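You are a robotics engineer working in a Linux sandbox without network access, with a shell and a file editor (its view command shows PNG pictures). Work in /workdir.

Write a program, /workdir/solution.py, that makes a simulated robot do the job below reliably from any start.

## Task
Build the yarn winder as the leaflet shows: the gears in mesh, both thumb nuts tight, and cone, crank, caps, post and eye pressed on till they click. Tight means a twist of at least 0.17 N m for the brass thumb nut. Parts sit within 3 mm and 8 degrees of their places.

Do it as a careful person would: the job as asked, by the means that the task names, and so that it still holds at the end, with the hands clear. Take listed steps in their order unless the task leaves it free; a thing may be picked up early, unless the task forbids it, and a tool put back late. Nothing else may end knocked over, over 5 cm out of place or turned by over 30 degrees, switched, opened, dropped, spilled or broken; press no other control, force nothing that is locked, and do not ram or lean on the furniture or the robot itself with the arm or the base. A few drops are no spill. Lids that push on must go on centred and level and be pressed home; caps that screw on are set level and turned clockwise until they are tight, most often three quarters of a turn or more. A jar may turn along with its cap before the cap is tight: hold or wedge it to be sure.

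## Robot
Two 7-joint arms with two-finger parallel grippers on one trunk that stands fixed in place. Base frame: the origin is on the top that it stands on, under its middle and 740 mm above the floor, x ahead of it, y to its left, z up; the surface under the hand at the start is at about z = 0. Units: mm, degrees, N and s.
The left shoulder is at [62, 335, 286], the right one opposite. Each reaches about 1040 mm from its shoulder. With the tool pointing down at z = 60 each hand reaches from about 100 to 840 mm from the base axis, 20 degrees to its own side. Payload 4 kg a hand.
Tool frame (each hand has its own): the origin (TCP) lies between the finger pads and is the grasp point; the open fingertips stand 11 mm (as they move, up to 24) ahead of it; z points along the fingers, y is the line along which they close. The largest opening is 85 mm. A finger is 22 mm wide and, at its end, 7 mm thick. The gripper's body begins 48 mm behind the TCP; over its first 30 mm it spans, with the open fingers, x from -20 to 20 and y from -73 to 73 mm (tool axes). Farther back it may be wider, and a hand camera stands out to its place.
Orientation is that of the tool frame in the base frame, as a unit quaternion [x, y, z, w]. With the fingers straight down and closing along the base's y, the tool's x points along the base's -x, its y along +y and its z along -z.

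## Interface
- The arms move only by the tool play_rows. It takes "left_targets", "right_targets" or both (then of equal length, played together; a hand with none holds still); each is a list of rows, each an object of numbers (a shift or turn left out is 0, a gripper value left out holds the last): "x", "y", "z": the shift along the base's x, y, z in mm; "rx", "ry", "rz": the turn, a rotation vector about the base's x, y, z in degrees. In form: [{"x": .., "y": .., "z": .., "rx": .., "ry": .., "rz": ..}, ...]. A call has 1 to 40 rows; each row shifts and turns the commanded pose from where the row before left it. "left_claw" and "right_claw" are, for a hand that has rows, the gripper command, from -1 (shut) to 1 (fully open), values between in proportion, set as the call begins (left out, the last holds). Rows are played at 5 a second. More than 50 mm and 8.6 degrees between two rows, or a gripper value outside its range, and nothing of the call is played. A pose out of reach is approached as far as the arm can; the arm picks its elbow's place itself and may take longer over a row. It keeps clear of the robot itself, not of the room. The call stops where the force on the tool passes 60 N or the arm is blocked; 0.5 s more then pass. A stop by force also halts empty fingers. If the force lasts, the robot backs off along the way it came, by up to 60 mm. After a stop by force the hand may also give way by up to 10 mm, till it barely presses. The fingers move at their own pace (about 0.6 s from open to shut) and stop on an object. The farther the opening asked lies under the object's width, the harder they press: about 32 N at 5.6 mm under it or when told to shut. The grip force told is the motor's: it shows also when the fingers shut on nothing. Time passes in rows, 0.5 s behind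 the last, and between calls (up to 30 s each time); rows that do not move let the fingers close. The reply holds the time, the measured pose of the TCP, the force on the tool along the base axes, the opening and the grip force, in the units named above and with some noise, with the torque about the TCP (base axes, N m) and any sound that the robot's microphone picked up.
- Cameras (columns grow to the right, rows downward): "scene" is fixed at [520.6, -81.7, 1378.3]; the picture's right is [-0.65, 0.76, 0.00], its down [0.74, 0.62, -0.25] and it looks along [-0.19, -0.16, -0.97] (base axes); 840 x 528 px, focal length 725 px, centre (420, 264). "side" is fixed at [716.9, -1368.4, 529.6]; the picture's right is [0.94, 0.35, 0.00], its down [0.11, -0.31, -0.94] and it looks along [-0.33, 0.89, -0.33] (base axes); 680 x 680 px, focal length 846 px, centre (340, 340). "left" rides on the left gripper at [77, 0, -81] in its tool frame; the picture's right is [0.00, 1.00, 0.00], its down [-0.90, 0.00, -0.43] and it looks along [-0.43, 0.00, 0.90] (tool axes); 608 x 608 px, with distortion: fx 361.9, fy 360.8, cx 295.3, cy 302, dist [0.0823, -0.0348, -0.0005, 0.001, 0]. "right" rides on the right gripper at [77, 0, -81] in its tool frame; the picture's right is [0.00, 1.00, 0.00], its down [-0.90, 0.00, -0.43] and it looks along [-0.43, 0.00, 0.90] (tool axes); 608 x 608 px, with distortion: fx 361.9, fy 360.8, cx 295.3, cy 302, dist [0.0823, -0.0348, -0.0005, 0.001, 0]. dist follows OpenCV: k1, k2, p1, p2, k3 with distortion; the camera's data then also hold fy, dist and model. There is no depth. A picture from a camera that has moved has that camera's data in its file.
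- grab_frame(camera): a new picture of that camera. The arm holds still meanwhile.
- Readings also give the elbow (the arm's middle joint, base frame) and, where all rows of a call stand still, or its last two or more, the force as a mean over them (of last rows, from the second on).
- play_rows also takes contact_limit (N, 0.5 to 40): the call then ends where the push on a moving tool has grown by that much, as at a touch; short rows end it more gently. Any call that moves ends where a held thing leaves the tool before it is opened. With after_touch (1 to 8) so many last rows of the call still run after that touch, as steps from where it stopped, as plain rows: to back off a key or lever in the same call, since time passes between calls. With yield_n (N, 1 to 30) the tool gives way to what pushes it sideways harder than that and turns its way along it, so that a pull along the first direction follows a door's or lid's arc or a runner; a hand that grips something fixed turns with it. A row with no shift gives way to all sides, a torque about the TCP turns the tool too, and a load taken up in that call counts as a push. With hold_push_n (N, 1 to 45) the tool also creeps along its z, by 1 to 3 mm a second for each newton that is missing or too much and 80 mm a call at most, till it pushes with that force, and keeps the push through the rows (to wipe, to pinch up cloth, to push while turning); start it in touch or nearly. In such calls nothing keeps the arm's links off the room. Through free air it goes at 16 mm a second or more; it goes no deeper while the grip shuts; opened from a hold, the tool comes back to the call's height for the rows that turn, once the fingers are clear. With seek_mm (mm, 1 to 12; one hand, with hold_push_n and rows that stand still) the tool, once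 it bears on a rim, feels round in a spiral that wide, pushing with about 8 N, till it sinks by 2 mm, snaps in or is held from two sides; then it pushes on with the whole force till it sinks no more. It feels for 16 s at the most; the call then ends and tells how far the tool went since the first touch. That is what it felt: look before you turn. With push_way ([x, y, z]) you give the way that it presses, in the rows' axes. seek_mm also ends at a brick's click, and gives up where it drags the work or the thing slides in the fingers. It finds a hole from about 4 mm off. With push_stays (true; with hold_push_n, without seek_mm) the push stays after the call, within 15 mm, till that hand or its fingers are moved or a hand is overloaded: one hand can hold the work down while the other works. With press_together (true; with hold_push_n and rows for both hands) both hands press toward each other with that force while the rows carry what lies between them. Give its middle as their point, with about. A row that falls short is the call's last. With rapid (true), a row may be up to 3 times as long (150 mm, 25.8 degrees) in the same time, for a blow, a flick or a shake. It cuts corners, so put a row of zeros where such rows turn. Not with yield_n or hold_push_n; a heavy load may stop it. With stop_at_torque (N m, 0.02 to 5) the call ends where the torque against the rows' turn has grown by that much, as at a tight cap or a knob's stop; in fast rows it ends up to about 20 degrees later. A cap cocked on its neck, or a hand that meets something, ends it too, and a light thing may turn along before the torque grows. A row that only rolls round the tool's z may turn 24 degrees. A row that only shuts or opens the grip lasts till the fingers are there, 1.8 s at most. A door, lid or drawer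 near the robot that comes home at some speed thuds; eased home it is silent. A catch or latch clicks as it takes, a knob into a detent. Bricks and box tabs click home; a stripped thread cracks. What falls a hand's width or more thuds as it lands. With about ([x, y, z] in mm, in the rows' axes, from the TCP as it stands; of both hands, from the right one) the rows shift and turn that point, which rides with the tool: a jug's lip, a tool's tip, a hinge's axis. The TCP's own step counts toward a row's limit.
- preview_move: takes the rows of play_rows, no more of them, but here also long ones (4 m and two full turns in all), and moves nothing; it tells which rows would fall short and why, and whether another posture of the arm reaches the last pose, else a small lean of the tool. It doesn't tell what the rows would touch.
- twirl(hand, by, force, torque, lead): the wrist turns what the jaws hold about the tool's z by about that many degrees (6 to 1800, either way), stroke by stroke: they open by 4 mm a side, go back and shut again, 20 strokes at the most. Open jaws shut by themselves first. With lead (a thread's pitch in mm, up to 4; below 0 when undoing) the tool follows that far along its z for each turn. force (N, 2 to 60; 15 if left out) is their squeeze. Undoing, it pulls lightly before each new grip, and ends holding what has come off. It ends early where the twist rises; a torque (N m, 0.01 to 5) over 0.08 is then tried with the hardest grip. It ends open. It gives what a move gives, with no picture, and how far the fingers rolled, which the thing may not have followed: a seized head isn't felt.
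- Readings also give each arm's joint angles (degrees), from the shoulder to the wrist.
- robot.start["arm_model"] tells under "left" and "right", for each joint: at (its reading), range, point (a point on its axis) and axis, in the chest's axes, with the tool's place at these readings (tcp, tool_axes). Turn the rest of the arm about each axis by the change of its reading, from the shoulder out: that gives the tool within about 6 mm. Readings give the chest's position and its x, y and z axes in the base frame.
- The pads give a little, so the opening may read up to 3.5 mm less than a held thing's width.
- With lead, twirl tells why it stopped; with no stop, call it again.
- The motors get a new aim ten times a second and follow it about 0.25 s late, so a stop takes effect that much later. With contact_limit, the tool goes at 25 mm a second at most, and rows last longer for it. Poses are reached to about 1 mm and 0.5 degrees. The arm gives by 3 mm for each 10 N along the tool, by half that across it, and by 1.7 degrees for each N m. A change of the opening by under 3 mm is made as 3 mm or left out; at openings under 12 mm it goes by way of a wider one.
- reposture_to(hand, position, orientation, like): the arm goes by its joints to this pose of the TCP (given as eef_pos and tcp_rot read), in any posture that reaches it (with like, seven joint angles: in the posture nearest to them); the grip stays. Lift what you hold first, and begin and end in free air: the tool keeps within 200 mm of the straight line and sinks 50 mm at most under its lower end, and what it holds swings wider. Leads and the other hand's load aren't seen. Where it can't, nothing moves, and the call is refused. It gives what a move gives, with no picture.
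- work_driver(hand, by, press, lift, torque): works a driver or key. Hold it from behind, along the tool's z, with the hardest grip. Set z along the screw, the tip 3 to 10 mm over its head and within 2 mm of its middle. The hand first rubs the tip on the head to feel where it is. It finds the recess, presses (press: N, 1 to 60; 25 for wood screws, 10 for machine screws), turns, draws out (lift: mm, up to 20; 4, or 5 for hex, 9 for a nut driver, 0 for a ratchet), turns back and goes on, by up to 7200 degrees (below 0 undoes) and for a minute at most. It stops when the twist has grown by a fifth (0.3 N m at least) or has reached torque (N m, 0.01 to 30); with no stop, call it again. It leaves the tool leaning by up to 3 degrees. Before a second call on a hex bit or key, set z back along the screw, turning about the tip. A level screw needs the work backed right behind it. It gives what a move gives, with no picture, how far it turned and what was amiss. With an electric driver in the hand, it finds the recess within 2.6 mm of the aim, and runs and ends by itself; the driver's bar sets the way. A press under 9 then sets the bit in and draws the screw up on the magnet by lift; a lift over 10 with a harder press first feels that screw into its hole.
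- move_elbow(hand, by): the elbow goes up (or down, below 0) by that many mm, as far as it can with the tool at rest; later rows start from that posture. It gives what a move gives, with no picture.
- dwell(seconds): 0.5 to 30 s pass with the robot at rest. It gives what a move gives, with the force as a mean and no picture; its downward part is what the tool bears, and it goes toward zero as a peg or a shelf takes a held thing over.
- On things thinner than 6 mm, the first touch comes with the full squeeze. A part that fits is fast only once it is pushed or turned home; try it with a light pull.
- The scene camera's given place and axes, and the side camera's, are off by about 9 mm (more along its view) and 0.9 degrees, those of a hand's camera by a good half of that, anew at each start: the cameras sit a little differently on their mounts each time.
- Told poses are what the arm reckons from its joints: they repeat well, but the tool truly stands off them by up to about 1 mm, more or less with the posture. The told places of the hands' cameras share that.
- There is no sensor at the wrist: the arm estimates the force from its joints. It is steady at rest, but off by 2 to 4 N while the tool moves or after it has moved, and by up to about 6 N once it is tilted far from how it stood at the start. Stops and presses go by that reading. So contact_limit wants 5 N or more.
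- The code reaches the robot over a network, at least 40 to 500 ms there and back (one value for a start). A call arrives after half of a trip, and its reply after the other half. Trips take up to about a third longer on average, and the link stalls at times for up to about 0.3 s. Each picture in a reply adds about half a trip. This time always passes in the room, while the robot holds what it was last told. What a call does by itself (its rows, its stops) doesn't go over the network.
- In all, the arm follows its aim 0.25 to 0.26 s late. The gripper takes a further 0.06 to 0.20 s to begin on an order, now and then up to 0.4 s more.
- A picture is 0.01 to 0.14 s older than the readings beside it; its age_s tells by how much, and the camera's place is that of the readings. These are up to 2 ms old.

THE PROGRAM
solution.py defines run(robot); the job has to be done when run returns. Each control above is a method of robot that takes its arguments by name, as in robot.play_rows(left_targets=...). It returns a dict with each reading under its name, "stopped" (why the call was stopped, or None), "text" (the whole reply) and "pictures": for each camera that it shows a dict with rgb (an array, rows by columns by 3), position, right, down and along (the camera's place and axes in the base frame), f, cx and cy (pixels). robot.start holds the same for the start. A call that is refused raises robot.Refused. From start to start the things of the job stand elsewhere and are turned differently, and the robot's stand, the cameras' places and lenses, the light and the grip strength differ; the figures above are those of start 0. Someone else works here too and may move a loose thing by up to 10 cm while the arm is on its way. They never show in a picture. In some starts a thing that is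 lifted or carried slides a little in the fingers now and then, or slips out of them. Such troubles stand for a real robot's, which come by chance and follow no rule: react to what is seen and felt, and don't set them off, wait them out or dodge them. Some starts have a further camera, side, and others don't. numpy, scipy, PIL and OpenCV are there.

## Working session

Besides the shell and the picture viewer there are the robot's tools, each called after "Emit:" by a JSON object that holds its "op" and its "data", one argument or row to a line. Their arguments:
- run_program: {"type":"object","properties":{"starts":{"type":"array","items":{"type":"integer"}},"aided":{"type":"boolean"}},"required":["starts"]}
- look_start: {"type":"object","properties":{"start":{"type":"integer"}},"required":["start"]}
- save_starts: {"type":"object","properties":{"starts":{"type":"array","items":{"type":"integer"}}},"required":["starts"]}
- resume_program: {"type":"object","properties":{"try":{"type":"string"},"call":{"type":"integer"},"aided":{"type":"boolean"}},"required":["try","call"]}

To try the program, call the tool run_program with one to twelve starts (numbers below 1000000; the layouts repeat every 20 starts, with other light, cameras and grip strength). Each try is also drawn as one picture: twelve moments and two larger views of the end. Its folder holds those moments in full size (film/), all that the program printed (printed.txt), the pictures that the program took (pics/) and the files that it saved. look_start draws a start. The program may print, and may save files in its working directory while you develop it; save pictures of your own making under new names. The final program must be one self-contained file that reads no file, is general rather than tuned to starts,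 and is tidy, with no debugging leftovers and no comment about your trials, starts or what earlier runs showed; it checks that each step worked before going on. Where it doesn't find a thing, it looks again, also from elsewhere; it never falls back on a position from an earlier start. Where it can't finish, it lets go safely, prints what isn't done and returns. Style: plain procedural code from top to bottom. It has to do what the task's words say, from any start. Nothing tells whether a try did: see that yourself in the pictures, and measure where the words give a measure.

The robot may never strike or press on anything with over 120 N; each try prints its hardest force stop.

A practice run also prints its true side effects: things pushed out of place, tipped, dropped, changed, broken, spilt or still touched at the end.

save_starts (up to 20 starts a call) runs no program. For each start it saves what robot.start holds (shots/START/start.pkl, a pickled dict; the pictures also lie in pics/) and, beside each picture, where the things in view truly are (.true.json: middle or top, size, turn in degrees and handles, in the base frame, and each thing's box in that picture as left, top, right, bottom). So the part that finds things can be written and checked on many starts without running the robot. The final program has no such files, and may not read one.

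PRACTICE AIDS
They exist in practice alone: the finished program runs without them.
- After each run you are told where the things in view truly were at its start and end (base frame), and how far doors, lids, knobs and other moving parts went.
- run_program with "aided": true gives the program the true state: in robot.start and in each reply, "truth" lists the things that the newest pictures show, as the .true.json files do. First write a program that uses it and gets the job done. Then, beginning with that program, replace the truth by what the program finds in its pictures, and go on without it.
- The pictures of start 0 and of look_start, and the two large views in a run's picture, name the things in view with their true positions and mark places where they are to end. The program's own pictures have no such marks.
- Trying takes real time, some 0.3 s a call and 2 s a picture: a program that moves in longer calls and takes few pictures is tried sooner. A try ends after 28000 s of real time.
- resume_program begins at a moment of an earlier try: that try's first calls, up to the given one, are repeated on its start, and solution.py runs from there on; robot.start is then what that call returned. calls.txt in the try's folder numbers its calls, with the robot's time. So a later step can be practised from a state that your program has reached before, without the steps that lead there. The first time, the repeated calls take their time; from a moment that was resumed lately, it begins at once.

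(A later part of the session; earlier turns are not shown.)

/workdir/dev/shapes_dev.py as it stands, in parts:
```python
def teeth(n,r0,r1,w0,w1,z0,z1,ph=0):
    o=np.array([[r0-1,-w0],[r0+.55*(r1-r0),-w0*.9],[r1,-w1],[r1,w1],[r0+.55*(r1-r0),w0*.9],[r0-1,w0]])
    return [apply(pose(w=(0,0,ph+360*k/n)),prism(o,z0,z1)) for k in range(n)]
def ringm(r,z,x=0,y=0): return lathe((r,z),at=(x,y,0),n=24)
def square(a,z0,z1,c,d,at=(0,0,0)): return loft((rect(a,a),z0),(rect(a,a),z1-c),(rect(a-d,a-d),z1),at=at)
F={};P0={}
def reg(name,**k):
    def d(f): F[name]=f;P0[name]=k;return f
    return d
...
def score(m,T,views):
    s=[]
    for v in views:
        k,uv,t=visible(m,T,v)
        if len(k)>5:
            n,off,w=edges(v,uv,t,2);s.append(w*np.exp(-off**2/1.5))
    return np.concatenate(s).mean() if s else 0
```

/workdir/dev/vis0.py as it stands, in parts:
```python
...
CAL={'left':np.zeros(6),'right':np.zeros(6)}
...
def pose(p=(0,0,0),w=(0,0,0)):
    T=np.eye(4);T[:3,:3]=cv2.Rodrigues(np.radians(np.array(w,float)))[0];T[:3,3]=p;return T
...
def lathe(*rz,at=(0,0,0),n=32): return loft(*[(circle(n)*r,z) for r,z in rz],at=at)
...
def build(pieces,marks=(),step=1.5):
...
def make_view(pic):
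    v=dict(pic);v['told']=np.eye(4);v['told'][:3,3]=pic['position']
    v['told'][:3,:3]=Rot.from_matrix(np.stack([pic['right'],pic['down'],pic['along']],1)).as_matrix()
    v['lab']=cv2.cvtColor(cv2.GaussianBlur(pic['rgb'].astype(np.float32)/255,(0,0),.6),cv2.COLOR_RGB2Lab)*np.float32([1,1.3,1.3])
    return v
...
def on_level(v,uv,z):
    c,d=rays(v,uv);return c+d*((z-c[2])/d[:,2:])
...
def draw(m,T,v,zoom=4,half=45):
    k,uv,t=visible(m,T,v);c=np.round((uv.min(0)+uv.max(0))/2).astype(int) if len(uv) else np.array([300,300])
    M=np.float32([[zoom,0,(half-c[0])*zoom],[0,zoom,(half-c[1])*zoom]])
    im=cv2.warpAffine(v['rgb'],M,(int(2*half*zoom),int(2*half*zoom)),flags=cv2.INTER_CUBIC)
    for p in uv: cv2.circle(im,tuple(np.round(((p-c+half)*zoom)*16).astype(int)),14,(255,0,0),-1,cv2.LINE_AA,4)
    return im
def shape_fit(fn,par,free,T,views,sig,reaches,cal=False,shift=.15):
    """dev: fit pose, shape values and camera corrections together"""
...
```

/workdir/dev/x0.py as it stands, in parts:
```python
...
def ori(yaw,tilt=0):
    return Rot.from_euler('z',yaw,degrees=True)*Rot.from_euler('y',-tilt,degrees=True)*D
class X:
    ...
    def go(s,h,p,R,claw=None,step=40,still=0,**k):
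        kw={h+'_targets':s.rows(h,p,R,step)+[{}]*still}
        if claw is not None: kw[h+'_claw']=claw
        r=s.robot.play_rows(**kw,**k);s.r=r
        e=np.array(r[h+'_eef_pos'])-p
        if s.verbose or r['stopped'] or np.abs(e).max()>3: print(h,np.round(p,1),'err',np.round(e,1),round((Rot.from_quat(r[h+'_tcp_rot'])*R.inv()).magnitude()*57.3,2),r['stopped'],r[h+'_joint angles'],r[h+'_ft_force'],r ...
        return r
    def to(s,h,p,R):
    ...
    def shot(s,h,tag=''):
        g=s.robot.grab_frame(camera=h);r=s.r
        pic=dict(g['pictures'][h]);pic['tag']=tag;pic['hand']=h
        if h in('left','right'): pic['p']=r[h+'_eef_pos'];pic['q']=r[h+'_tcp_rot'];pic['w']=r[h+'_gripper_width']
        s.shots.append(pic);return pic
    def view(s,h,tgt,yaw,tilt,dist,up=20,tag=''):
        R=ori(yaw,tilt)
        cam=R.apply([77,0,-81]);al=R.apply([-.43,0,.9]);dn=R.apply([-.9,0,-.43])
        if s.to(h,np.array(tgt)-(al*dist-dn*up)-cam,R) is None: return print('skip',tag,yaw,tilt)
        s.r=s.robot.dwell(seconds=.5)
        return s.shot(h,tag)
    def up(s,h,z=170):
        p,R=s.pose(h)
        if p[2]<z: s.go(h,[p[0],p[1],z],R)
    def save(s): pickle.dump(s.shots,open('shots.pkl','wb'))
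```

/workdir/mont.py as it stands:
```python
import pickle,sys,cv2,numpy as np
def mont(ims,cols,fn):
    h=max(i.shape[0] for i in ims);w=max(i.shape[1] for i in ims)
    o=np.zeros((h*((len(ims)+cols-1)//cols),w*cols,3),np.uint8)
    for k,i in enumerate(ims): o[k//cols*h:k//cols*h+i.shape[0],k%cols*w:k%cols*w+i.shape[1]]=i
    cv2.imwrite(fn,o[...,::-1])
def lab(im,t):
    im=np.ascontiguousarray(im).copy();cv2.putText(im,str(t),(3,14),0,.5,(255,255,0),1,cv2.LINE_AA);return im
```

View /workdir/v/a.png

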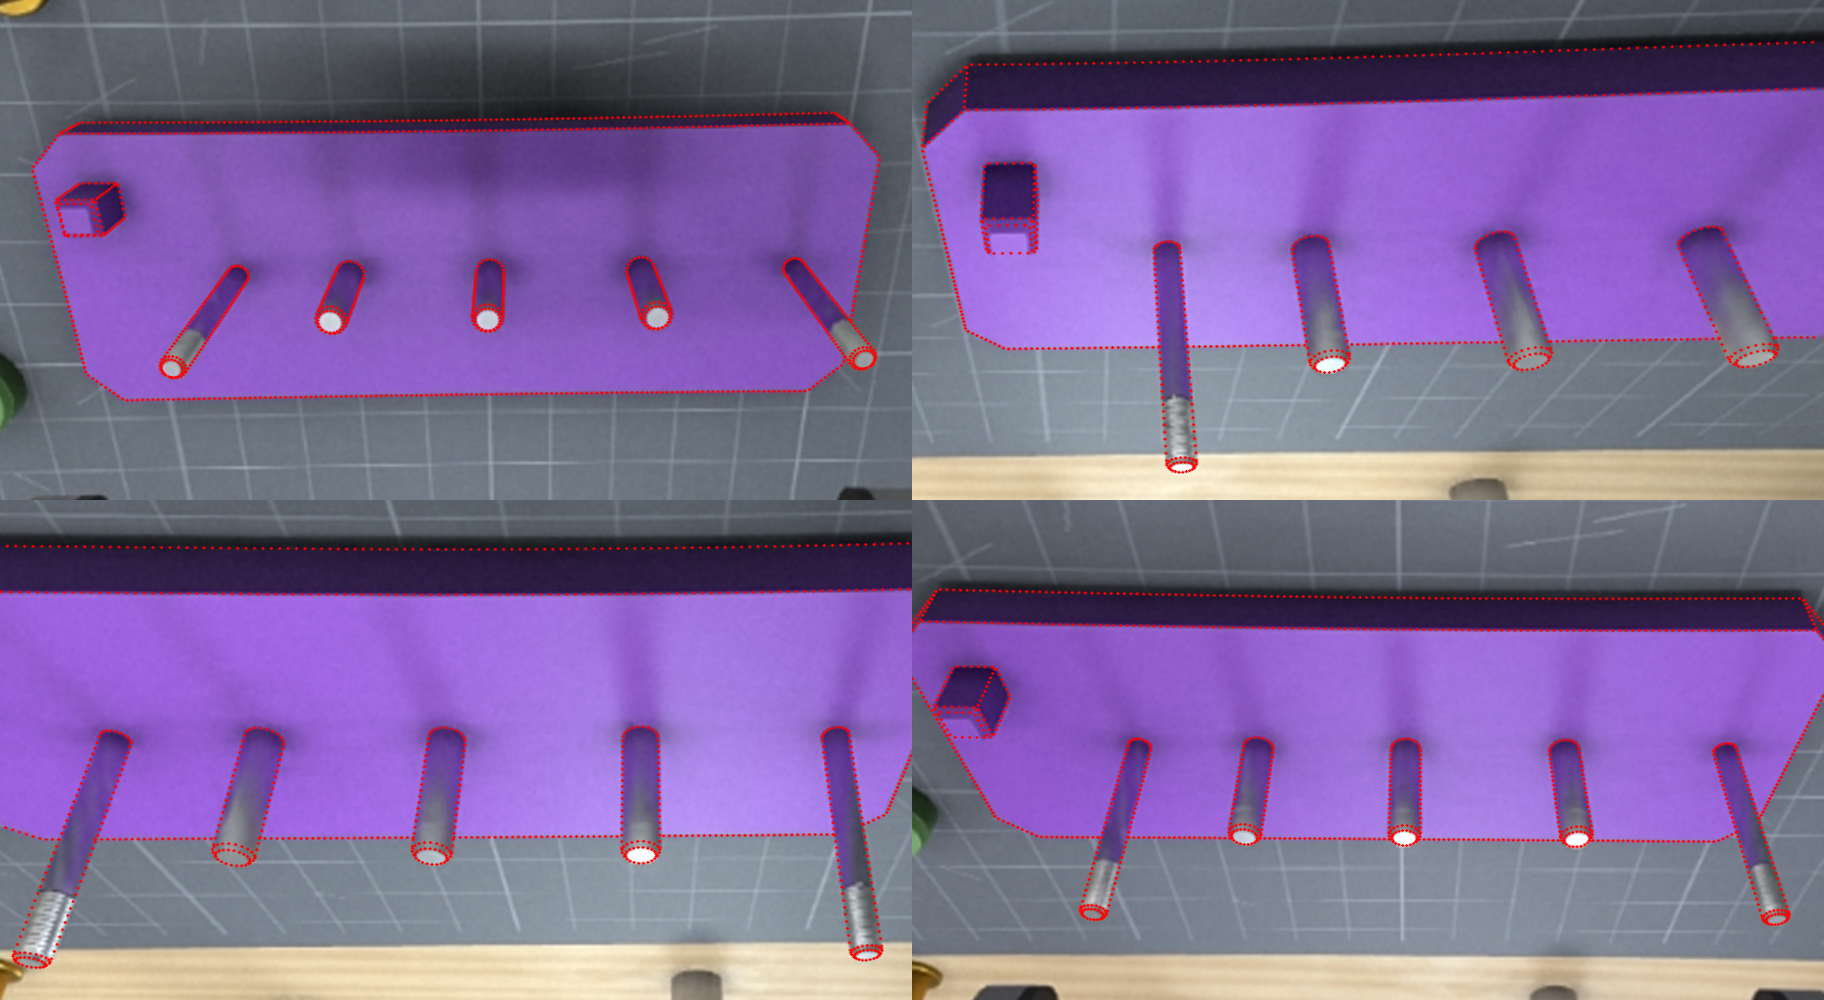

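```bash
cd /workdir; cat > t7.py <<'E'
exec(open('dev/vis0.py').read());exec(open('dev/shapes_dev.py').read())
from mont import *
import sys
np.set_printoptions(precision=2,suppress=True,linewidth=150)
S=[make_view(s) for s in pickle.load(open('runs/006_start3/shots.pkl','rb'))]
c,T=pickle.load(open('cal3b.pkl','rb'));CAL.update(c)
Z=1.4
def P(x,y,yaw=0,z=0): return pose((x,y,z+Z),(0,0,yaw))
print('gcap',on_level(S[43],[[185+120/1.4,150+208/1.4]],12),'post',on_level(S[54],[[185+163/1.4,150+198/1.4]],50),'eye',on_level(S[20],[[185+152/1.4,150+190/1.4]],8))
I=dict(plate=(P(486,-115,-90,12),[15,16,17,0,3,6,7],0),grip=(P(202,-174),[18,19,3,6],0),spacer=(P(339,-452),[25,26,28],0),nut=(P(437,-289),[23,24,0,3],0),bush=(P(332,182),[41,42],0),endcap=(P(431,-447),[27,28,26,3],0),
 gcap=(P(*on_level(S[43],[[185+120/1.4,150+208/1.4]],12)[0,:2]),[43,44,45],0),platter=(P(410,222),[50,53,56],0),pinion=(P(464,102,129),[51,52,53],0),gear=(P(346,-354,-4),[21,22,3],0),double=(P(157,109,161),[46,47,48],0),
 post=(P(*on_level(S[54],[[185+163/1.4,150+198/1.4]],50)[0,:2]),[54,55,56],90))
ims=[];out={}
for nm,(T,vi,sy) in I.items():
    if len(sys.argv)>1 and nm not in sys.argv: continue
    V=[dict(S[i]) for i in vi];par=P0[nm];m=build(*F[nm](par))
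    if sy:
        T=max([T@pose((dx,dy,0),(0,0,a)) for a in range(0,sy,6) for dx in(-2,0,2) for dy in(-2,0,2)],key=lambda T:score(m,T,V))
    T,par,e,obs=shape_fit(F[nm],par,[],T,V,[3,3,.3,0,0,3],[6,4,3])
    T,par,e,obs=shape_fit(F[nm],par,[k for k in par if k not in('a',) or nm!='plate'],T,V,[3,3,.1,0,0,3],[4,3,3,2,2,2,2])
    m=build(*F[nm](par));print(nm,T[:3,3],round(np.degrees(np.arctan2(T[1,0],T[0,0])),1),{k:round(float(v),2) for k,v in par.items()},round(e,2),round(score(m,T,V),2))
    out[nm]=par
    big=nm in('platter','pinion','gear','double','post')
    if nm!='plate': ims+=[draw(m,T,v,300/(2*(75 if big else 40)),75 if big else 40) for v in V[:2]]
mont(ims,6,'v/a.png')
E
python3 t7.py
```

```text
gcap [[329.23  46.65  12.  ]] post [[499.76 195.75  50.  ]] eye [[ 171.55 -347.58    8.  ]]
plate [ 486.29 -114.39   11.42] -89.9 {'a': 90.0, 'b': 16.0, 'c': 5.94, 'h': 7.94, 'x0': -77.11, 'x1': -46.06, 'x2': -6.98, 'x3': 35.1, 'x4': 77.17, 'r': 10.61, 'r0': 3.65} 0.1 0.91
grip [ 201.82 -173.83   -0.61] 2.2 {'r': 9.91, 'h': 23.71, 'ri': 4.23} 0.13 0.86
spacer [ 338.55 -451.5    -0.39] -0.7 {'r': 7.89, 'h': 31.64, 'ri': 3.3} 0.13 0.84
nut [ 436.89 -288.31   -0.86] -1.4 {'r': 12.5, 'h': 14.12, 'ri': 2.97} 0.27 0.71
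bush [332.95 182.38   0.23] 0.1 {'r': 6.3, 'h': 26.21, 'ri': 3.89, 'rf': 9.79, 'hf': 2.23} 0.3 0.77
endcap [ 430.81 -446.55   -0.11] -0.4 {'r': 7.96, 'h': 12.6, 'h1': 9.54, 'r1': 5.01} 0.1 0.72
gcap [328.95  46.92   1.68] 0.7 {'r': 13.4, 'h': 12.77, 'h1': 9.87, 'r1': 7.86} 0.42 0.6
platter [410.48 222.68   0.07] 0.6 {'r': 27.87, 'h': 10.6, 'rs': 11.87, 'hs': 26.75, 'r1': 10.52} 0.1 0.76
pinion [464.93 103.2    0.41] 128.9 {'r0': 9.93, 'r1': 17.19, 'w0': 2.91, 'w1': 0.59, 'h': 9.25, 'rs': 10.01, 'hs': 53.9, 'a': 5.85, 'ht': 64.31, 'd': 1.27} 0.32 0.44
gear [ 346.01 -353.23    1.  ] -4.1 {'r0': 23.93, 'r1': 29.26, 'w0': 1.95, 'w1': 0.85, 'h': 10.19, 'rs': 9.9, 'hs': 53.53, 'a': 5.88, 'ht': 63.54, 'd': 1.25} 0.39 0.35
double [157.31 109.84  -0.23] 160.7 {'r0': 20.74, 'r1': 26.34, 'w0': 1.61, 'w1': 0.51, 'h': 9.68, 'q0': 11.62, 'q1': 16.51, 'h2': 19.81, 'rs': 9.89, 'ht': 36.92, 'rt': 8.6} 0.34 0.52
post [499.76 195.73   0.78] 62.3 {'a': 10.02, 'c': 2.77, 'h': 18.68, 'b': 6.88, 'bc': 2.07, 'h1': 99.81, 's': 2.78, 'ht': 107.95} 0.23 0.44
```

View /workdir/v/a.png

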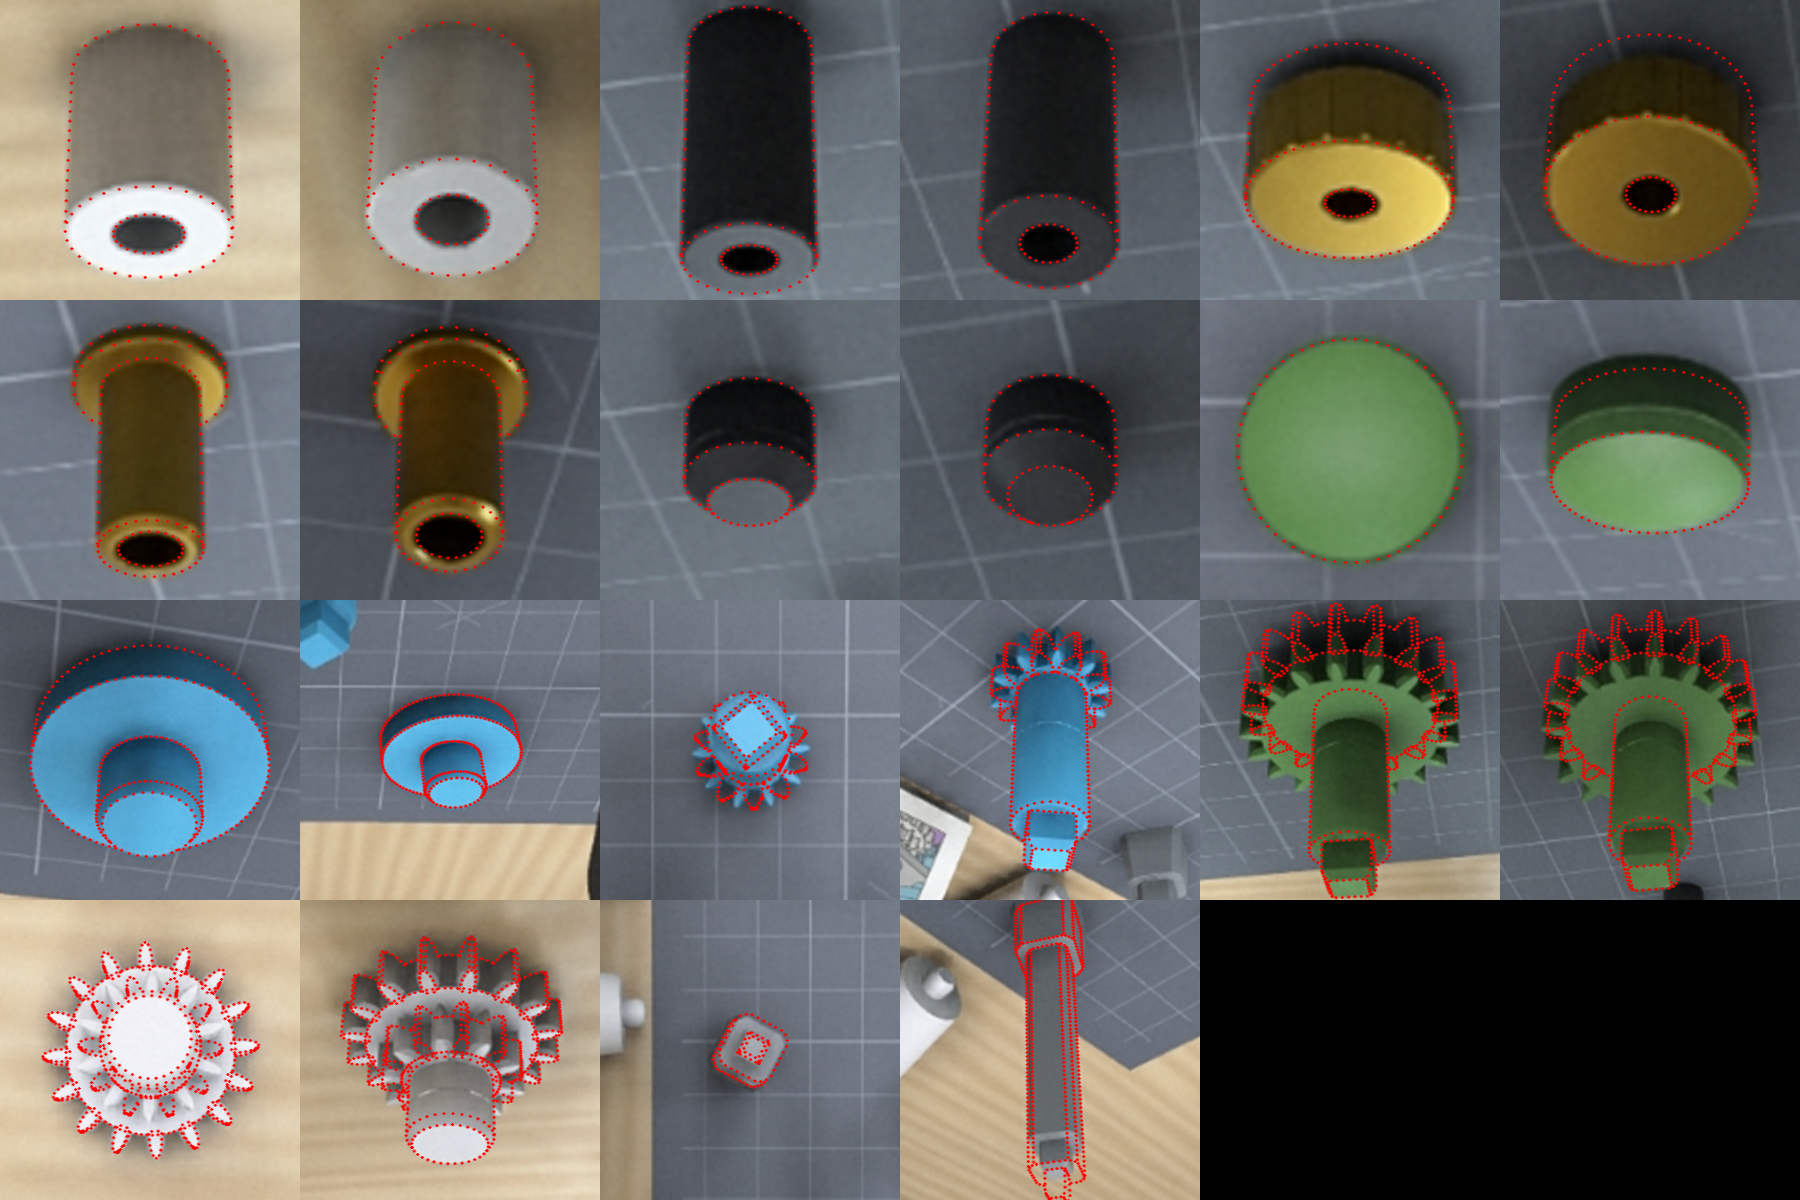

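```bash
cd /workdir; cat >> dev/shapes_dev.py <<'E'
@reg('nut',r=12.5,h=14,ri=3.1,h0=4,r0=7)
def _(p): return [lathe((p['r0'],0),(p['r0'],p['h0'])),lathe((p['r'],p['h0']),(p['r'],p['h']))],[ringm(p['ri'],p['h'])]
@reg('gcap',r=13.7,h=14,h1=11.5,r1=7)
def _(p): return [lathe((p['r'],0),(p['r'],p['h1']),(p['r1'],p['h']))],[]
@reg('pinion',r0=11,r1=17.5,w0=1.9,w1=.5,h=10,rs=10,hs=54,a=6,ht=65,d=1.3)
def _(p): return [lathe((p['r0'],0),(p['r0'],p['h'])),lathe((p['rs'],p['h']),(p['rs'],p['hs'])),square(p['a'],p['hs'],p['ht'],2.5,p['d'])]+teeth(10,p['r0'],p['r1'],p['w0'],p['w1'],0,p['h'],18),[]
@reg('gear',r0=23.5,r1=29.5,w0=2,w1=.6,h0=11,h=21,rs=10,hs=54,a=6,ht=65,d=1.3)
def _(p): return [lathe((p['r0'],p['h0']),(p['r0'],p['h'])),lathe((p['rs'],0),(p['rs'],p['hs'])),square(p['a'],p['hs'],p['ht'],2.5,p['d'])]+teeth(18,p['r0'],p['r1'],p['w0'],p['w1'],p['h0'],p['h'],GP),[]
GP=0
@reg('double',r0=20.5,r1=26.5,w0=1.7,w1=.6,h=10,q0=11,q1=17.5,h2=21,rs=10,ht=37,rt=8.6)
def _(p): return [lathe((p['r0'],0),(p['r0'],p['h'])),lathe((p['q0'],p['h']),(p['q0'],p['h2'])),lathe((p['rs'],p['h2']),(p['rs'],p['ht']-2),(p['rt'],p['ht']))]+teeth(16,p['r0'],p['r1'],p['w0'],p['w1'],0,p['h'])+teeth(10,p['q0'],p['q1'],p['w0'],p['w1'],p['h'],p['h2'],18),[]
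P0['post'].update(a=10,h=18.5,b=7,h1=92,s=4,ht=102)
E
python3 - <<'E'
s=open('/workdir/t7.py').read()
s=s.replace("ims=[];out={}","""def lying(x,y,z,az,roll,tilt=90): return P(x,y,az,z)@pose(w=(0,tilt,0))@pose(w=(0,0,roll))
def search(nm,Ts,vi):
    m=build(*F[nm](P0[nm]));V=[S[i] for i in vi];return sorted(Ts,key=lambda T:-score(m,T,V))[0]
if 'eye' in sys.argv: I['eye']=(search('eye',[lying(171.5+dx,-354+dy,7,a,0) for a in range(70,111,5) for dx in range(-6,7,2) for dy in range(-6,5,2)],[20,21,13]),[20,21,13],0)
if 'cone' in sys.argv: I['cone']=(lying(575,181,17,182,0,96)@pose((0,0,-39)),[57,58,55,54],0)
if 'crank' in sys.argv:
    Ts=[P(600+dx,-381+dy,-45+k,12)@pose(w=(0,t,0))@pose(w=(sg*90,0,0))@pose((-15,0,-22.5)) for k in(0,180) for sg in(1,-1) for t in(5,) for dx in(-2,0,2) for dy in(-2,0,2)]
    I['crank']=(search('crank',Ts,[29,30,31,32]),[29,30,31,32],0)
ims=[];out={}""")
s=s.replace("[3,3,.3,0,0,3],[6,4,3])","[3,3,.3,0,0,3] if nm not in('eye','cone','crank') else [3,3,1,2,2,3],[6,4,3])").replace("[3,3,.1,0,0,3],[4,3","[3,3,.1,0,0,3] if nm not in('eye','cone','crank') else [3,3,1,2,2,3],[4,3")
s=s.replace("print(nm,T[:3,3]","print(nm,T[2,:3],T[:3,3]").replace("'double','post')\n","'double','post','crank','cone')\n").replace("in V[:2]]","in V[:3]]")
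s=s.replace("300/(2*(75 if big else 40)),75 if big else 40)","300/(2*(90 if big else 40)),90 if big else 40)")
open('/workdir/t7.py','w').write(s)
E
python3 t7.py nut gcap pinion gear double post eye cone crank
```

```text
gcap [[329.23  46.65  12.  ]] post [[499.76 195.75  50.  ]] eye [[ 171.55 -347.58    8.  ]]
nut [0. 0. 1.] [ 436.95 -288.38   -0.82] 2.0 {'r': 12.5, 'h': 14.02, 'ri': 2.92, 'h0': 3.99, 'r0': 7.0} 0.24 0.84
gcap [0. 0. 1.] [329.04  47.03  -0.52] 0.9 {'r': 13.4, 'h': 14.0, 'h1': 12.1, 'r1': 7.0} 0.43 0.77
pinion [0. 0. 1.] [464.95 103.18  -0.25] 128.9 {'r0': 11.82, 'r1': 17.37, 'w0': 1.61, 'w1': 0.62, 'h': 9.62, 'rs': 10.05, 'hs': 54.64, 'a': 5.84, 'ht': 64.95, 'd': 1.22} 0.26 0.64
gear [0. 0. 1.] [ 345.97 -353.3    -0.54] -4.1 {'r0': 23.76, 'r1': 29.3, 'w0': 1.52, 'w1': 0.77, 'h0': 11.43, 'h': 20.96, 'rs': 9.91, 'hs': 54.02, 'a': 5.86, 'ht': 65.04, 'd': 1.24} 0.25 0.69
double [0. 0. 1.] [157.29 109.85  -0.29] 160.7 {'r0': 20.75, 'r1': 26.35, 'w0': 1.43, 'w1': 0.56, 'h': 9.8, 'q0': 11.72, 'q1': 17.37, 'h2': 20.85, 'rs': 9.88, 'ht': 36.99, 'rt': 8.59} 0.28 0.61
post [0. 0. 1.] [499.89 195.99  -0.5 ] 62.2 {'a': 10.0, 'c': 2.64, 'h': 19.62, 'b': 6.9, 'bc': 2.08, 'h1': 91.73, 's': 3.69, 'ht': 101.0} 0.21 0.54
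eye [-0.99  0.13  0.02] [ 171.04 -354.91    7.24] 174.5 {'a': 7.0, 'h': 14.6, 'r': 6.5, 'ri': 3.48, 'zc': 20.87, 't': 2.62, 's': 6.33} 0.32 0.67
cone [-0.99 -0.06 -0.1 ] [614.14 183.94  20.52] 32.1 {'r': 20.95, 'r1': 14.0, 'h': 69.68, 'rp': 4.92, 'ht': 77.66} 0.14 0.79
crank [-0.13  0.99 -0.  ] [ 605.96 -354.29   13.47] -45.4 {'x0': -12.88, 'xa': -5.39, 'b0': 8.11, 'b': 13.96, 'xb': 39.03, 'b1': 8.19, 'b2': 3.84, 'x1': 42.93, 'h': 12.93, 'px': 33.89, 'rp': 3.86, 'ht': 44.87, 's': 6.34} 0.2 0.78
```

View /workdir/v/a.png

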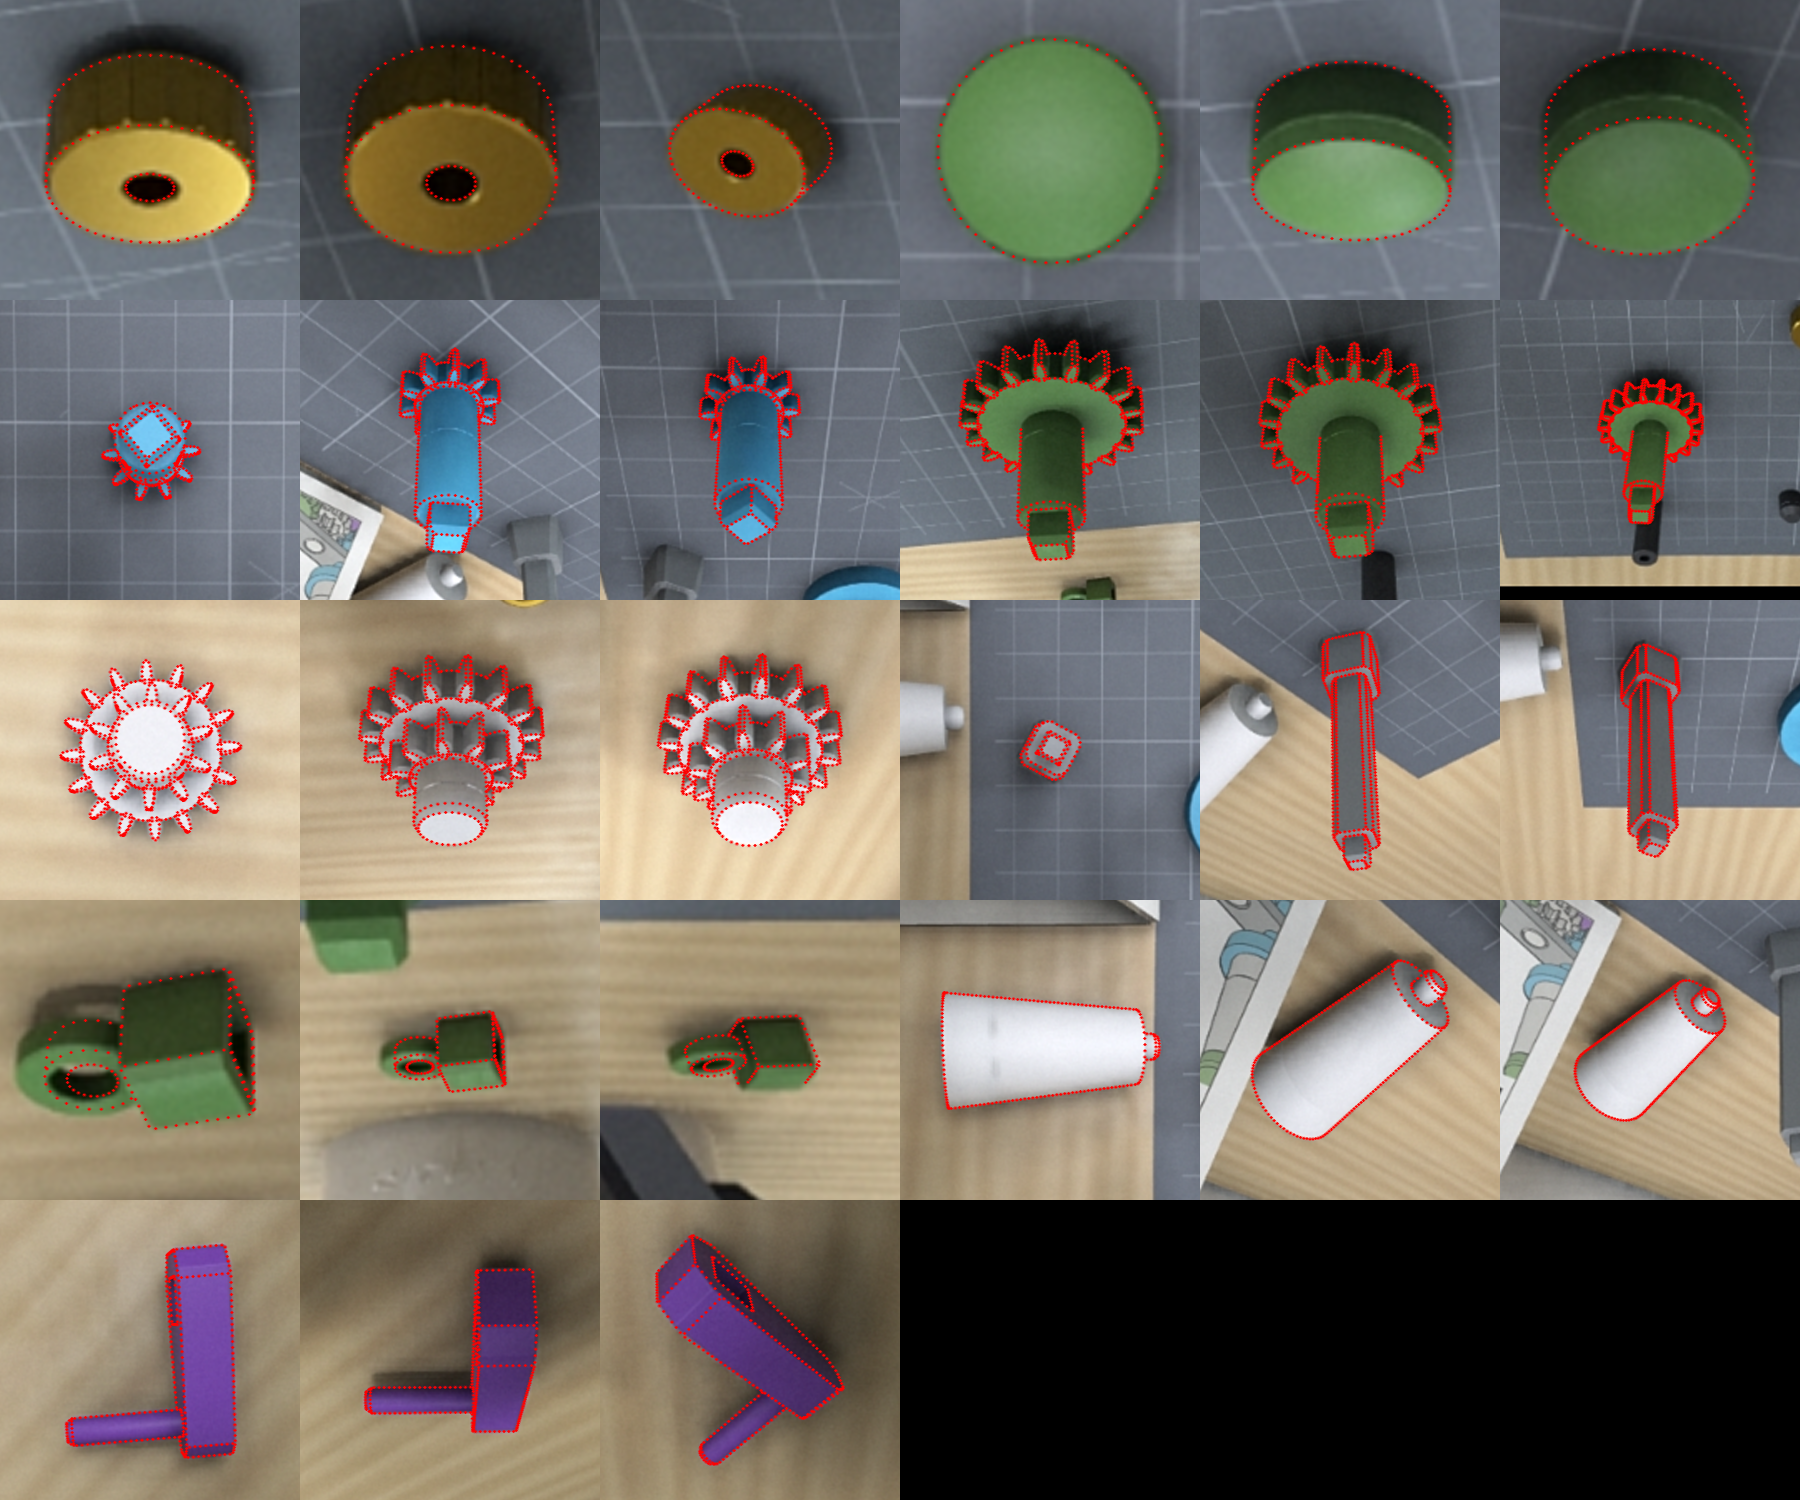

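```bash
cd /workdir; cat dev/kin0.py dev/x0.py > solution.py; cat >> solution.py <<'E'
def run(robot):
    x=X(robot);h='right'
    def pr(t,r):
        x.r=r;print(t,r['time'],r[h+'_eef_pos'],r[h+'_ft_force'],r[h+'_torque'],r[h+'_gripper_width'],r[h+'_grip_force'],r['stopped'],[k for k in r if k not in K])
    K=set(robot.start)
    x.go('left',[400,300,330],D)
    x.to(h,[300,-250,200],ori(-90))
    pr('move',x.go(h,[290,-230,60],ori(-90)))
    for i in range(3): pr('still',robot.play_rows(right_targets=[{}]))
    for d in ({'x':.3},{'x':.3},{'x':.3},{'x':-.3},{'x':-.3},{'y':.5},{'y':-.5},{'y':-1}): pr(d,robot.play_rows(right_targets=[d,{},{}]))
    for c in (1,0,-.5,-1):
        pr('claw',robot.play_rows(right_targets=[{}]*4,right_claw=c))
        r=robot.play_rows(right_targets=[{'z':-4}]*15,contact_limit=6);pr('touch',r)
        if c==0: print(r['text'])
        pr('dwell',robot.dwell(seconds=.5))
        for i in range(3): pr('down1',robot.play_rows(right_targets=[{'z':-1},{},{}]))
        pr('up',robot.play_rows(right_targets=[{'z':30}]))
    # push the base sideways at its right end
    x.go(h,[310,-200,32],ori(-90))
    for i in range(4):
        r=robot.play_rows(right_targets=[{'x':3}]*(8 if i==0 else 1),contact_limit=8);pr('push',r)
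    x.go(h,[300,-200,32],ori(-90));x.up(h,200)
    x.view(h,[370,-104,20],-90,0,260,tag='base')
    x.to(h,[300,-500,150],ori(-90));x.shot('side');x.to(h,[300,-500,150],ori(-175));x.shot('side')
    pr('claw',robot.play_rows(right_targets=[{}]*4,right_claw=1));x.shot('side');x.to(h,[300,-500,150],ori(-90));x.shot('side')
    x.save()
E
```

```text
(no output)
```

Emit:
{"op": "run_program", "data": {
  "starts": [3]
}}

```text
start 3: the program ran to its end; ended at 96 s after 65 calls; force stops 0; side effects: none; picture: runs/007_start3/film.png
truly, at the start (base frame, mm): brass bush middle [447.0, 6.0, 14.0], turned 105.0 degrees; brass bush middle [332.0, 182.0, 14.0], turned 28.0 degrees; brass bush middle [222.0, 84.0, 14.0], turned -12.0 degrees; blue pinion middle [464.0, 102.0, 33.0], turned 129.0 degrees; white double gear middle [157.0, 109.0, 19.0], turned 161.0 degrees; green drive gear middle [346.0, -354.0, 33.0], turned -4.0 degrees; black spacer middle [175.0, -10.0, 16.0], turned -176.0 degrees; black spacer middle [339.0, -452.0, 16.0], turned -48.0 degrees; grey bridge plate middle [486.0, -115.0, 16.0], turned -90.0 degrees; white crank grip middle [202.0, -174.0, 12.0], turned -114.0 degrees; blue platter middle [410.0, 222.0, 14.0], turned -130.0 degrees; brass thumb nut middle [501.0, -447.0, 7.0], turned -179.0 degrees; brass thumb nut middle [437.0, -289.0, 7.0], turned 140.0 degrees; purple crank middle [600.0, -381.0, 12.0], turned -45.0 degrees; black end cap middle [431.0, -447.0, 7.0], turned 44.0 degrees; white yarn cone middle [575.0, 181.0, 17.0], turned -178.0 degrees
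truly, at the end (base frame, mm): brass bush middle [447.0, 6.0, 14.0], turned 105.0 degrees; brass bush middle [332.0, 182.0, 14.0], turned 28.0 degrees; brass bush middle [222.0, 84.0, 14.0], turned -12.0 degrees; blue pinion middle [464.0, 102.0, 33.0], turned 129.0 degrees; white double gear middle [157.0, 109.0, 19.0], turned 161.0 degrees; green drive gear middle [346.0, -354.0, 33.0], turned -4.0 degrees; black spacer middle [175.0, -10.0, 16.0], turned -176.0 degrees; black spacer middle [339.0, -452.0, 16.0], turned -48.0 degrees; grey bridge plate middle [486.0, -115.0, 16.0], turned -90.0 degrees; white crank grip middle [202.0, -174.0, 12.0], turned -114.0 degrees; blue platter middle [410.0, 222.0, 14.0], turned -130.0 degrees; brass thumb nut middle [501.0, -447.0, 7.0], turned -179.0 degrees; brass thumb nut middle [437.0, -289.0, 7.0], turned 140.0 degrees; purple crank middle [600.0, -381.0, 12.0], turned -45.0 degrees; black end cap middle [431.0, -447.0, 7.0], turned 44.0 degrees; white yarn cone middle [575.0, 181.0, 17.0], turned -178.0 degrees
8, -230.3, 23.9] [-0.3, -0.8, 11.2] [-0.14, 0.05, 0.0] 21.2 0.1 None ['left_mean force', 'right_mean force', "right joints allow a turn about the tool's z of"]
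up 55.3 [290.6, -231.1, 51.6] [1.1, -0.5, -1.4] [0.15, 0.11, -0.12] 21.2 0.1 None ["right joints allow a turn about the tool's z of"]
claw 57.1 [290.4, -231.0, 51.2] [0.9, 0.3, -1.5] [-0.05, 0.07, -0.12] 0.0 23.9 None ['left_mean force', 'right_mean force', "right joints allow a turn about the tool's z of"]
touch 59.7 [290.5, -230.8, 23.9] [-1.6, -0.6, 1.1] [0.13, -0.41, -0.03] 0.0 24.4 stopped in row 9 (right hand): the force on the tool changed by as much as was asked; the commanded pose now lies on the row's line, as far along as the tool got ["right joints allow a turn about the tool's z of", 'stopped in row 9 (right hand)']
dwell 61.1 [290.5, -230.7, 23.9] [-1.7, -0.4, 0.7] [0.13, -0.43, -0.02] 0.0 24.0 None ['left_mean force', 'right_mean force']
down1 62.5 [290.5, -230.7, 23.9] [-1.6, -0.9, 3.9] [0.13, -0.43, -0.04] 0.0 24.3 None ['left_mean force', 'right_mean force', "right joints allow a turn about the tool's z of"]
down1 63.9 [290.5, -230.7, 23.8] [-1.6, -1.2, 7.7] [0.12, -0.4, -0.05] 0.0 24.2 None ['left_mean force', 'right_mean force', "right joints allow a turn about the tool's z of"]
down1 65.4 [290.5, -230.7, 23.8] [-2.0, -1.3, 11.5] [0.08, -0.43, -0.06] 0.0 23.8 None ['left_mean force', 'right_mean force', "right joints allow a turn about the tool's z of"]
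up 66.5 [290.4, -230.4, 50.9] [0.3, 0.9, -1.5] [-0.26, 0.0, -0.11] 0.0 24.6 None ["right joints allow a turn about the tool's z of"]
push 70.1 [325.6, -200.3, 32.2] [0.3, 0.1, 0.3] [-0.11, -0.12, -0.06] 0.0 24.3 stopped in row 8 (right hand): the force on the tool changed by as much as was asked; the commanded pose now lies on the row's line, as far along as the tool got ["right joints allow a turn about the tool's z of", 'stopped in row 8 (right hand)']
push 71.1 [327.7, -200.9, 32.2] [-3.0, 0.5, 0.4] [-0.14, -0.04, -0.09] 0.0 23.7 None ["right joints allow a turn about the tool's z of"]
push 72.1 [328.0, -200.8, 32.3] [-6.3, -0.4, 1.2] [-0.29, 0.05, -0.14] 0.0 23.9 None ["right joints allow a turn about the tool's z of"]
push 73.1 [333.9, -200.7, 32.5] [-5.5, 0.7, 0.2] [-0.38, -0.47, 0.13] 0.0 24.0 None ["right joints allow a turn about the tool's z of"]
claw 91.6 [299.7, -500.6, 149.5] [0.0, 0.3, -0.6] [-0.07, -0.06, -0.05] 85.2 0.1 None ['left_mean force', 'right_mean force', "right joints allow a turn about the tool's z of"]
```

```bash
cd /workdir; sed -e "s/\[\"right joints.*//; s/\['left_mean.*//; s/stopped in row.*/STOP/" runs/007_start3/printed.txt | head -60 | grep -v left_; cat > t8.py <<'E'
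exec(open('dev/vis0.py').read());exec(open('dev/shapes_dev.py').read())
from mont import *
np.set_printoptions(precision=2,suppress=True,linewidth=150)
R=pickle.load(open('runs/007_start3/shots.pkl','rb'))
c,T=pickle.load(open('cal3b.pkl','rb'));CAL.update(c)
T,par,e,obs=shape_fit(F['base'],P0['base'],[],T,[make_view(R[0])],[10,10,.1,0,0,3],[8,5,4,4,3,3,2],shift=1e-4)
print(T)
mont([cv2.resize(r['rgb'][170:560,330:620],None,fx=2,fy=2,interpolation=cv2.INTER_CUBIC) for r in R[2:]],3,'v/a.png')
E
python3 t8.py
```

```text
move 6.9 [289.8, -229.3, 60.4] [0.3, -1.2, -0.3] [0.19, -0.15, 0.06] 85.2 0.2 None 
still 7.9 [290.3, -229.6, 60.3] [1.5, -0.9, 0.1] [-0.04, 0.07, 0.0] 85.2 0.0 None 
still 9.0 [290.3, -229.6, 60.2] [1.4, -0.8, 0.1] [-0.05, 0.06, 0.01] 85.2 0.1 None 
still 10.0 [290.3, -229.6, 60.2] [1.2, -0.7, 0.1] [-0.06, 0.03, 0.01] 85.2 0.0 None 
{'x': 0.3} 11.4 [290.3, -229.6, 60.2] [1.4, -0.8, -0.1] [-0.05, 0.05, 0.0] 85.2 0.1 None 
{'x': 0.3} 12.9 [291.0, -229.7, 60.1] [0.8, -0.8, 0.7] [0.03, 0.01, 0.0] 85.2 0.1 None 
{'x': 0.3} 14.3 [291.0, -229.7, 60.1] [1.0, -0.9, 0.9] [0.04, 0.03, 0.0] 85.2 0.0 None 
{'x': -0.3} 15.7 [291.0, -229.7, 60.1] [1.0, -0.9, 0.8] [0.03, 0.03, 0.0] 85.2 0.1 None 
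{'x': -0.3} 17.2 [291.0, -229.7, 60.1] [0.9, -0.9, 0.9] [0.03, 0.01, 0.0] 85.2 0.0 None 
{'y': 0.5} 18.6 [291.0, -229.7, 60.1] [0.8, -0.8, 0.9] [0.01, 0.0, 0.0] 85.2 0.1 None 
{'y': -0.5} 20.0 [291.0, -229.7, 60.1] [0.9, -1.0, 0.7] [0.05, 0.01, 0.0] 85.2 0.1 None 
{'y': -1} 21.4 [290.1, -230.8, 60.0] [0.3, -0.2, -1.7] [0.03, -0.03, -0.08] 85.2 0.0 None 
claw 23.1 [290.1, -230.8, 60.0] [0.2, -0.3, -1.7] [0.05, -0.03, -0.07] 85.2 0.1 None 
touch 26.7 [289.9, -230.2, 11.1] [-0.1, -0.1, 1.6] [-0.07, -0.03, -0.09] 85.2 0.1 STOP
dwell 28.1 [290.1, -230.2, 11.1] [0.1, 0.1, 1.8] [-0.1, -0.01, -0.09] 85.2 0.1 None 
down1 29.5 [290.0, -230.2, 10.9] [-1.4, -0.7, 3.0] [0.02, -0.22, -0.09] 85.2 0.1 None 
down1 30.9 [290.7, -230.0, 10.7] [0.2, 0.0, 8.2] [-0.07, -0.07, -0.06] 85.5 1.1 None 
down1 32.3 [290.8, -230.0, 10.6] [0.2, 0.1, 14.5] [-0.1, 0.01, -0.06] 85.5 1.3 None 
up 33.4 [290.8, -230.5, 38.5] [-0.5, -1.1, -2.4] [0.28, -0.3, -0.05] 85.2 0.1 None 
claw 35.5 [290.7, -230.5, 38.1] [-0.5, -2.4, -1.5] [0.42, -0.23, -0.06] 42.4 0.0 None 
touch 37.5 [290.2, -230.5, 22.3] [1.1, 0.0, 0.5] [-0.01, 0.03, -0.12] 42.4 0.1 STOP
time: 37.5
right_eef_pos: [290.2, -230.5, 22.3]
right_tcp_rot: [0.708, 0.707, -0.002, -0.002]
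right_ft_force: [1.1, 0.0, 0.5]
right_torque: [-0.01, 0.03, -0.12]
right_gripper_width: 42.4
right_grip_force: 0.1
right_joint angles: [5.7, 34.2, -23.1, 141.9, 63.7, 14.1, 1.8]
right_elbow: [294.0, -313.1, 635.0]
right joints allow a turn about the tool's z of: [320.0, -190.0]
chest position: [0.2, 0.1, 285.8]
chest axes: [[1.0, 0.0, 0.0], [0.0, 1.0, 0.0], [0.0, 0.0, 1.0]]
STOP
dwell 38.8 [290.3, -230.5, 22.3] [1.1, 0.0, 0.2] [0.05, 0.05, -0.12] 42.4 0.1 None 
down1 40.2 [290.2, -230.5, 22.2] [0.7, 0.2, 2.4] [-0.01, 0.01, -0.12] 42.4 0.0 None 
down1 41.7 [290.5, -230.5, 22.1] [1.4, 0.6, 7.3] [0.01, 0.04, -0.06] 42.4 1.4 None 
down1 43.1 [290.6, -230.5, 22.0] [1.3, 0.2, 12.2] [0.01, 0.1, -0.07] 42.8 1.5 None 
up 44.2 [291.0, -230.9, 49.5] [0.1, -0.4, 1.4] [0.13, -0.13, 0.07] 42.4 0.1 None 
claw 46.1 [290.6, -230.8, 49.1] [1.1, -0.8, -1.6] [0.13, 0.09, -0.06] 21.2 0.1 None 
touch 48.6 [290.6, -230.6, 24.0] [-0.5, -0.5, 2.0] [-0.06, -0.06, 0.01] 21.2 0.2 STOP
dwell 49.9 [290.7, -230.3, 24.0] [-0.6, -0.1, 1.1] [-0.05, -0.07, 0.02] 21.2 0.0 None 
down1 51.4 [290.7, -230.3, 24.0] [-0.6, -0.1, 3.7] [-0.1, -0.07, -0.01] 21.2 0.2 None 
down1 52.8 [290.7, -230.3, 23.9] [-0.4, -0.7, 7.1] [-0.09, 0.0, 0.0] 21.2 0.1 None 
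down1 54.2 [290.8, -230.3, 23.9] [-0.3, -0.8, 11.2] [-0.14, 0.05, 0.0] 21.2 0.1 None 
up 55.3 [290.6, -231.1, 51.6] [1.1, -0.5, -1.4] [0.15, 0.11, -0.12] 21.2 0.1 None 
claw 57.1 [290.4, -231.0, 51.2] [0.9, 0.3, -1.5] [-0.05, 0.07, -0.12] 0.0 23.9 None 
touch 59.7 [290.5, -230.8, 23.9] [-1.6, -0.6, 1.1] [0.13, -0.41, -0.03] 0.0 24.4 STOP
dwell 61.1 [290.5, -230.7, 23.9] [-1.7, -0.4, 0.7] [0.13, -0.43, -0.02] 0.0 24.0 None 
down1 62.5 [290.5, -230.7, 23.9] [-1.6, -0.9, 3.9] [0.13, -0.43, -0.04] 0.0 24.3 None 
down1 63.9 [290.5, -230.7, 23.8] [-1.6, -1.2, 7.7] [0.12, -0.4, -0.05] 0.0 24.2 None 
down1 65.4 [290.5, -230.7, 23.8] [-2.0, -1.3, 11.5] [0.08, -0.43, -0.06] 0.0 23.8 None 
[[   0.05    1.     -0.    375.32]
 [  -1.      0.05    0.   -103.61]
 [   0.      0.      1.      1.93]
 [   0.      0.      0.      1.  ]]
```

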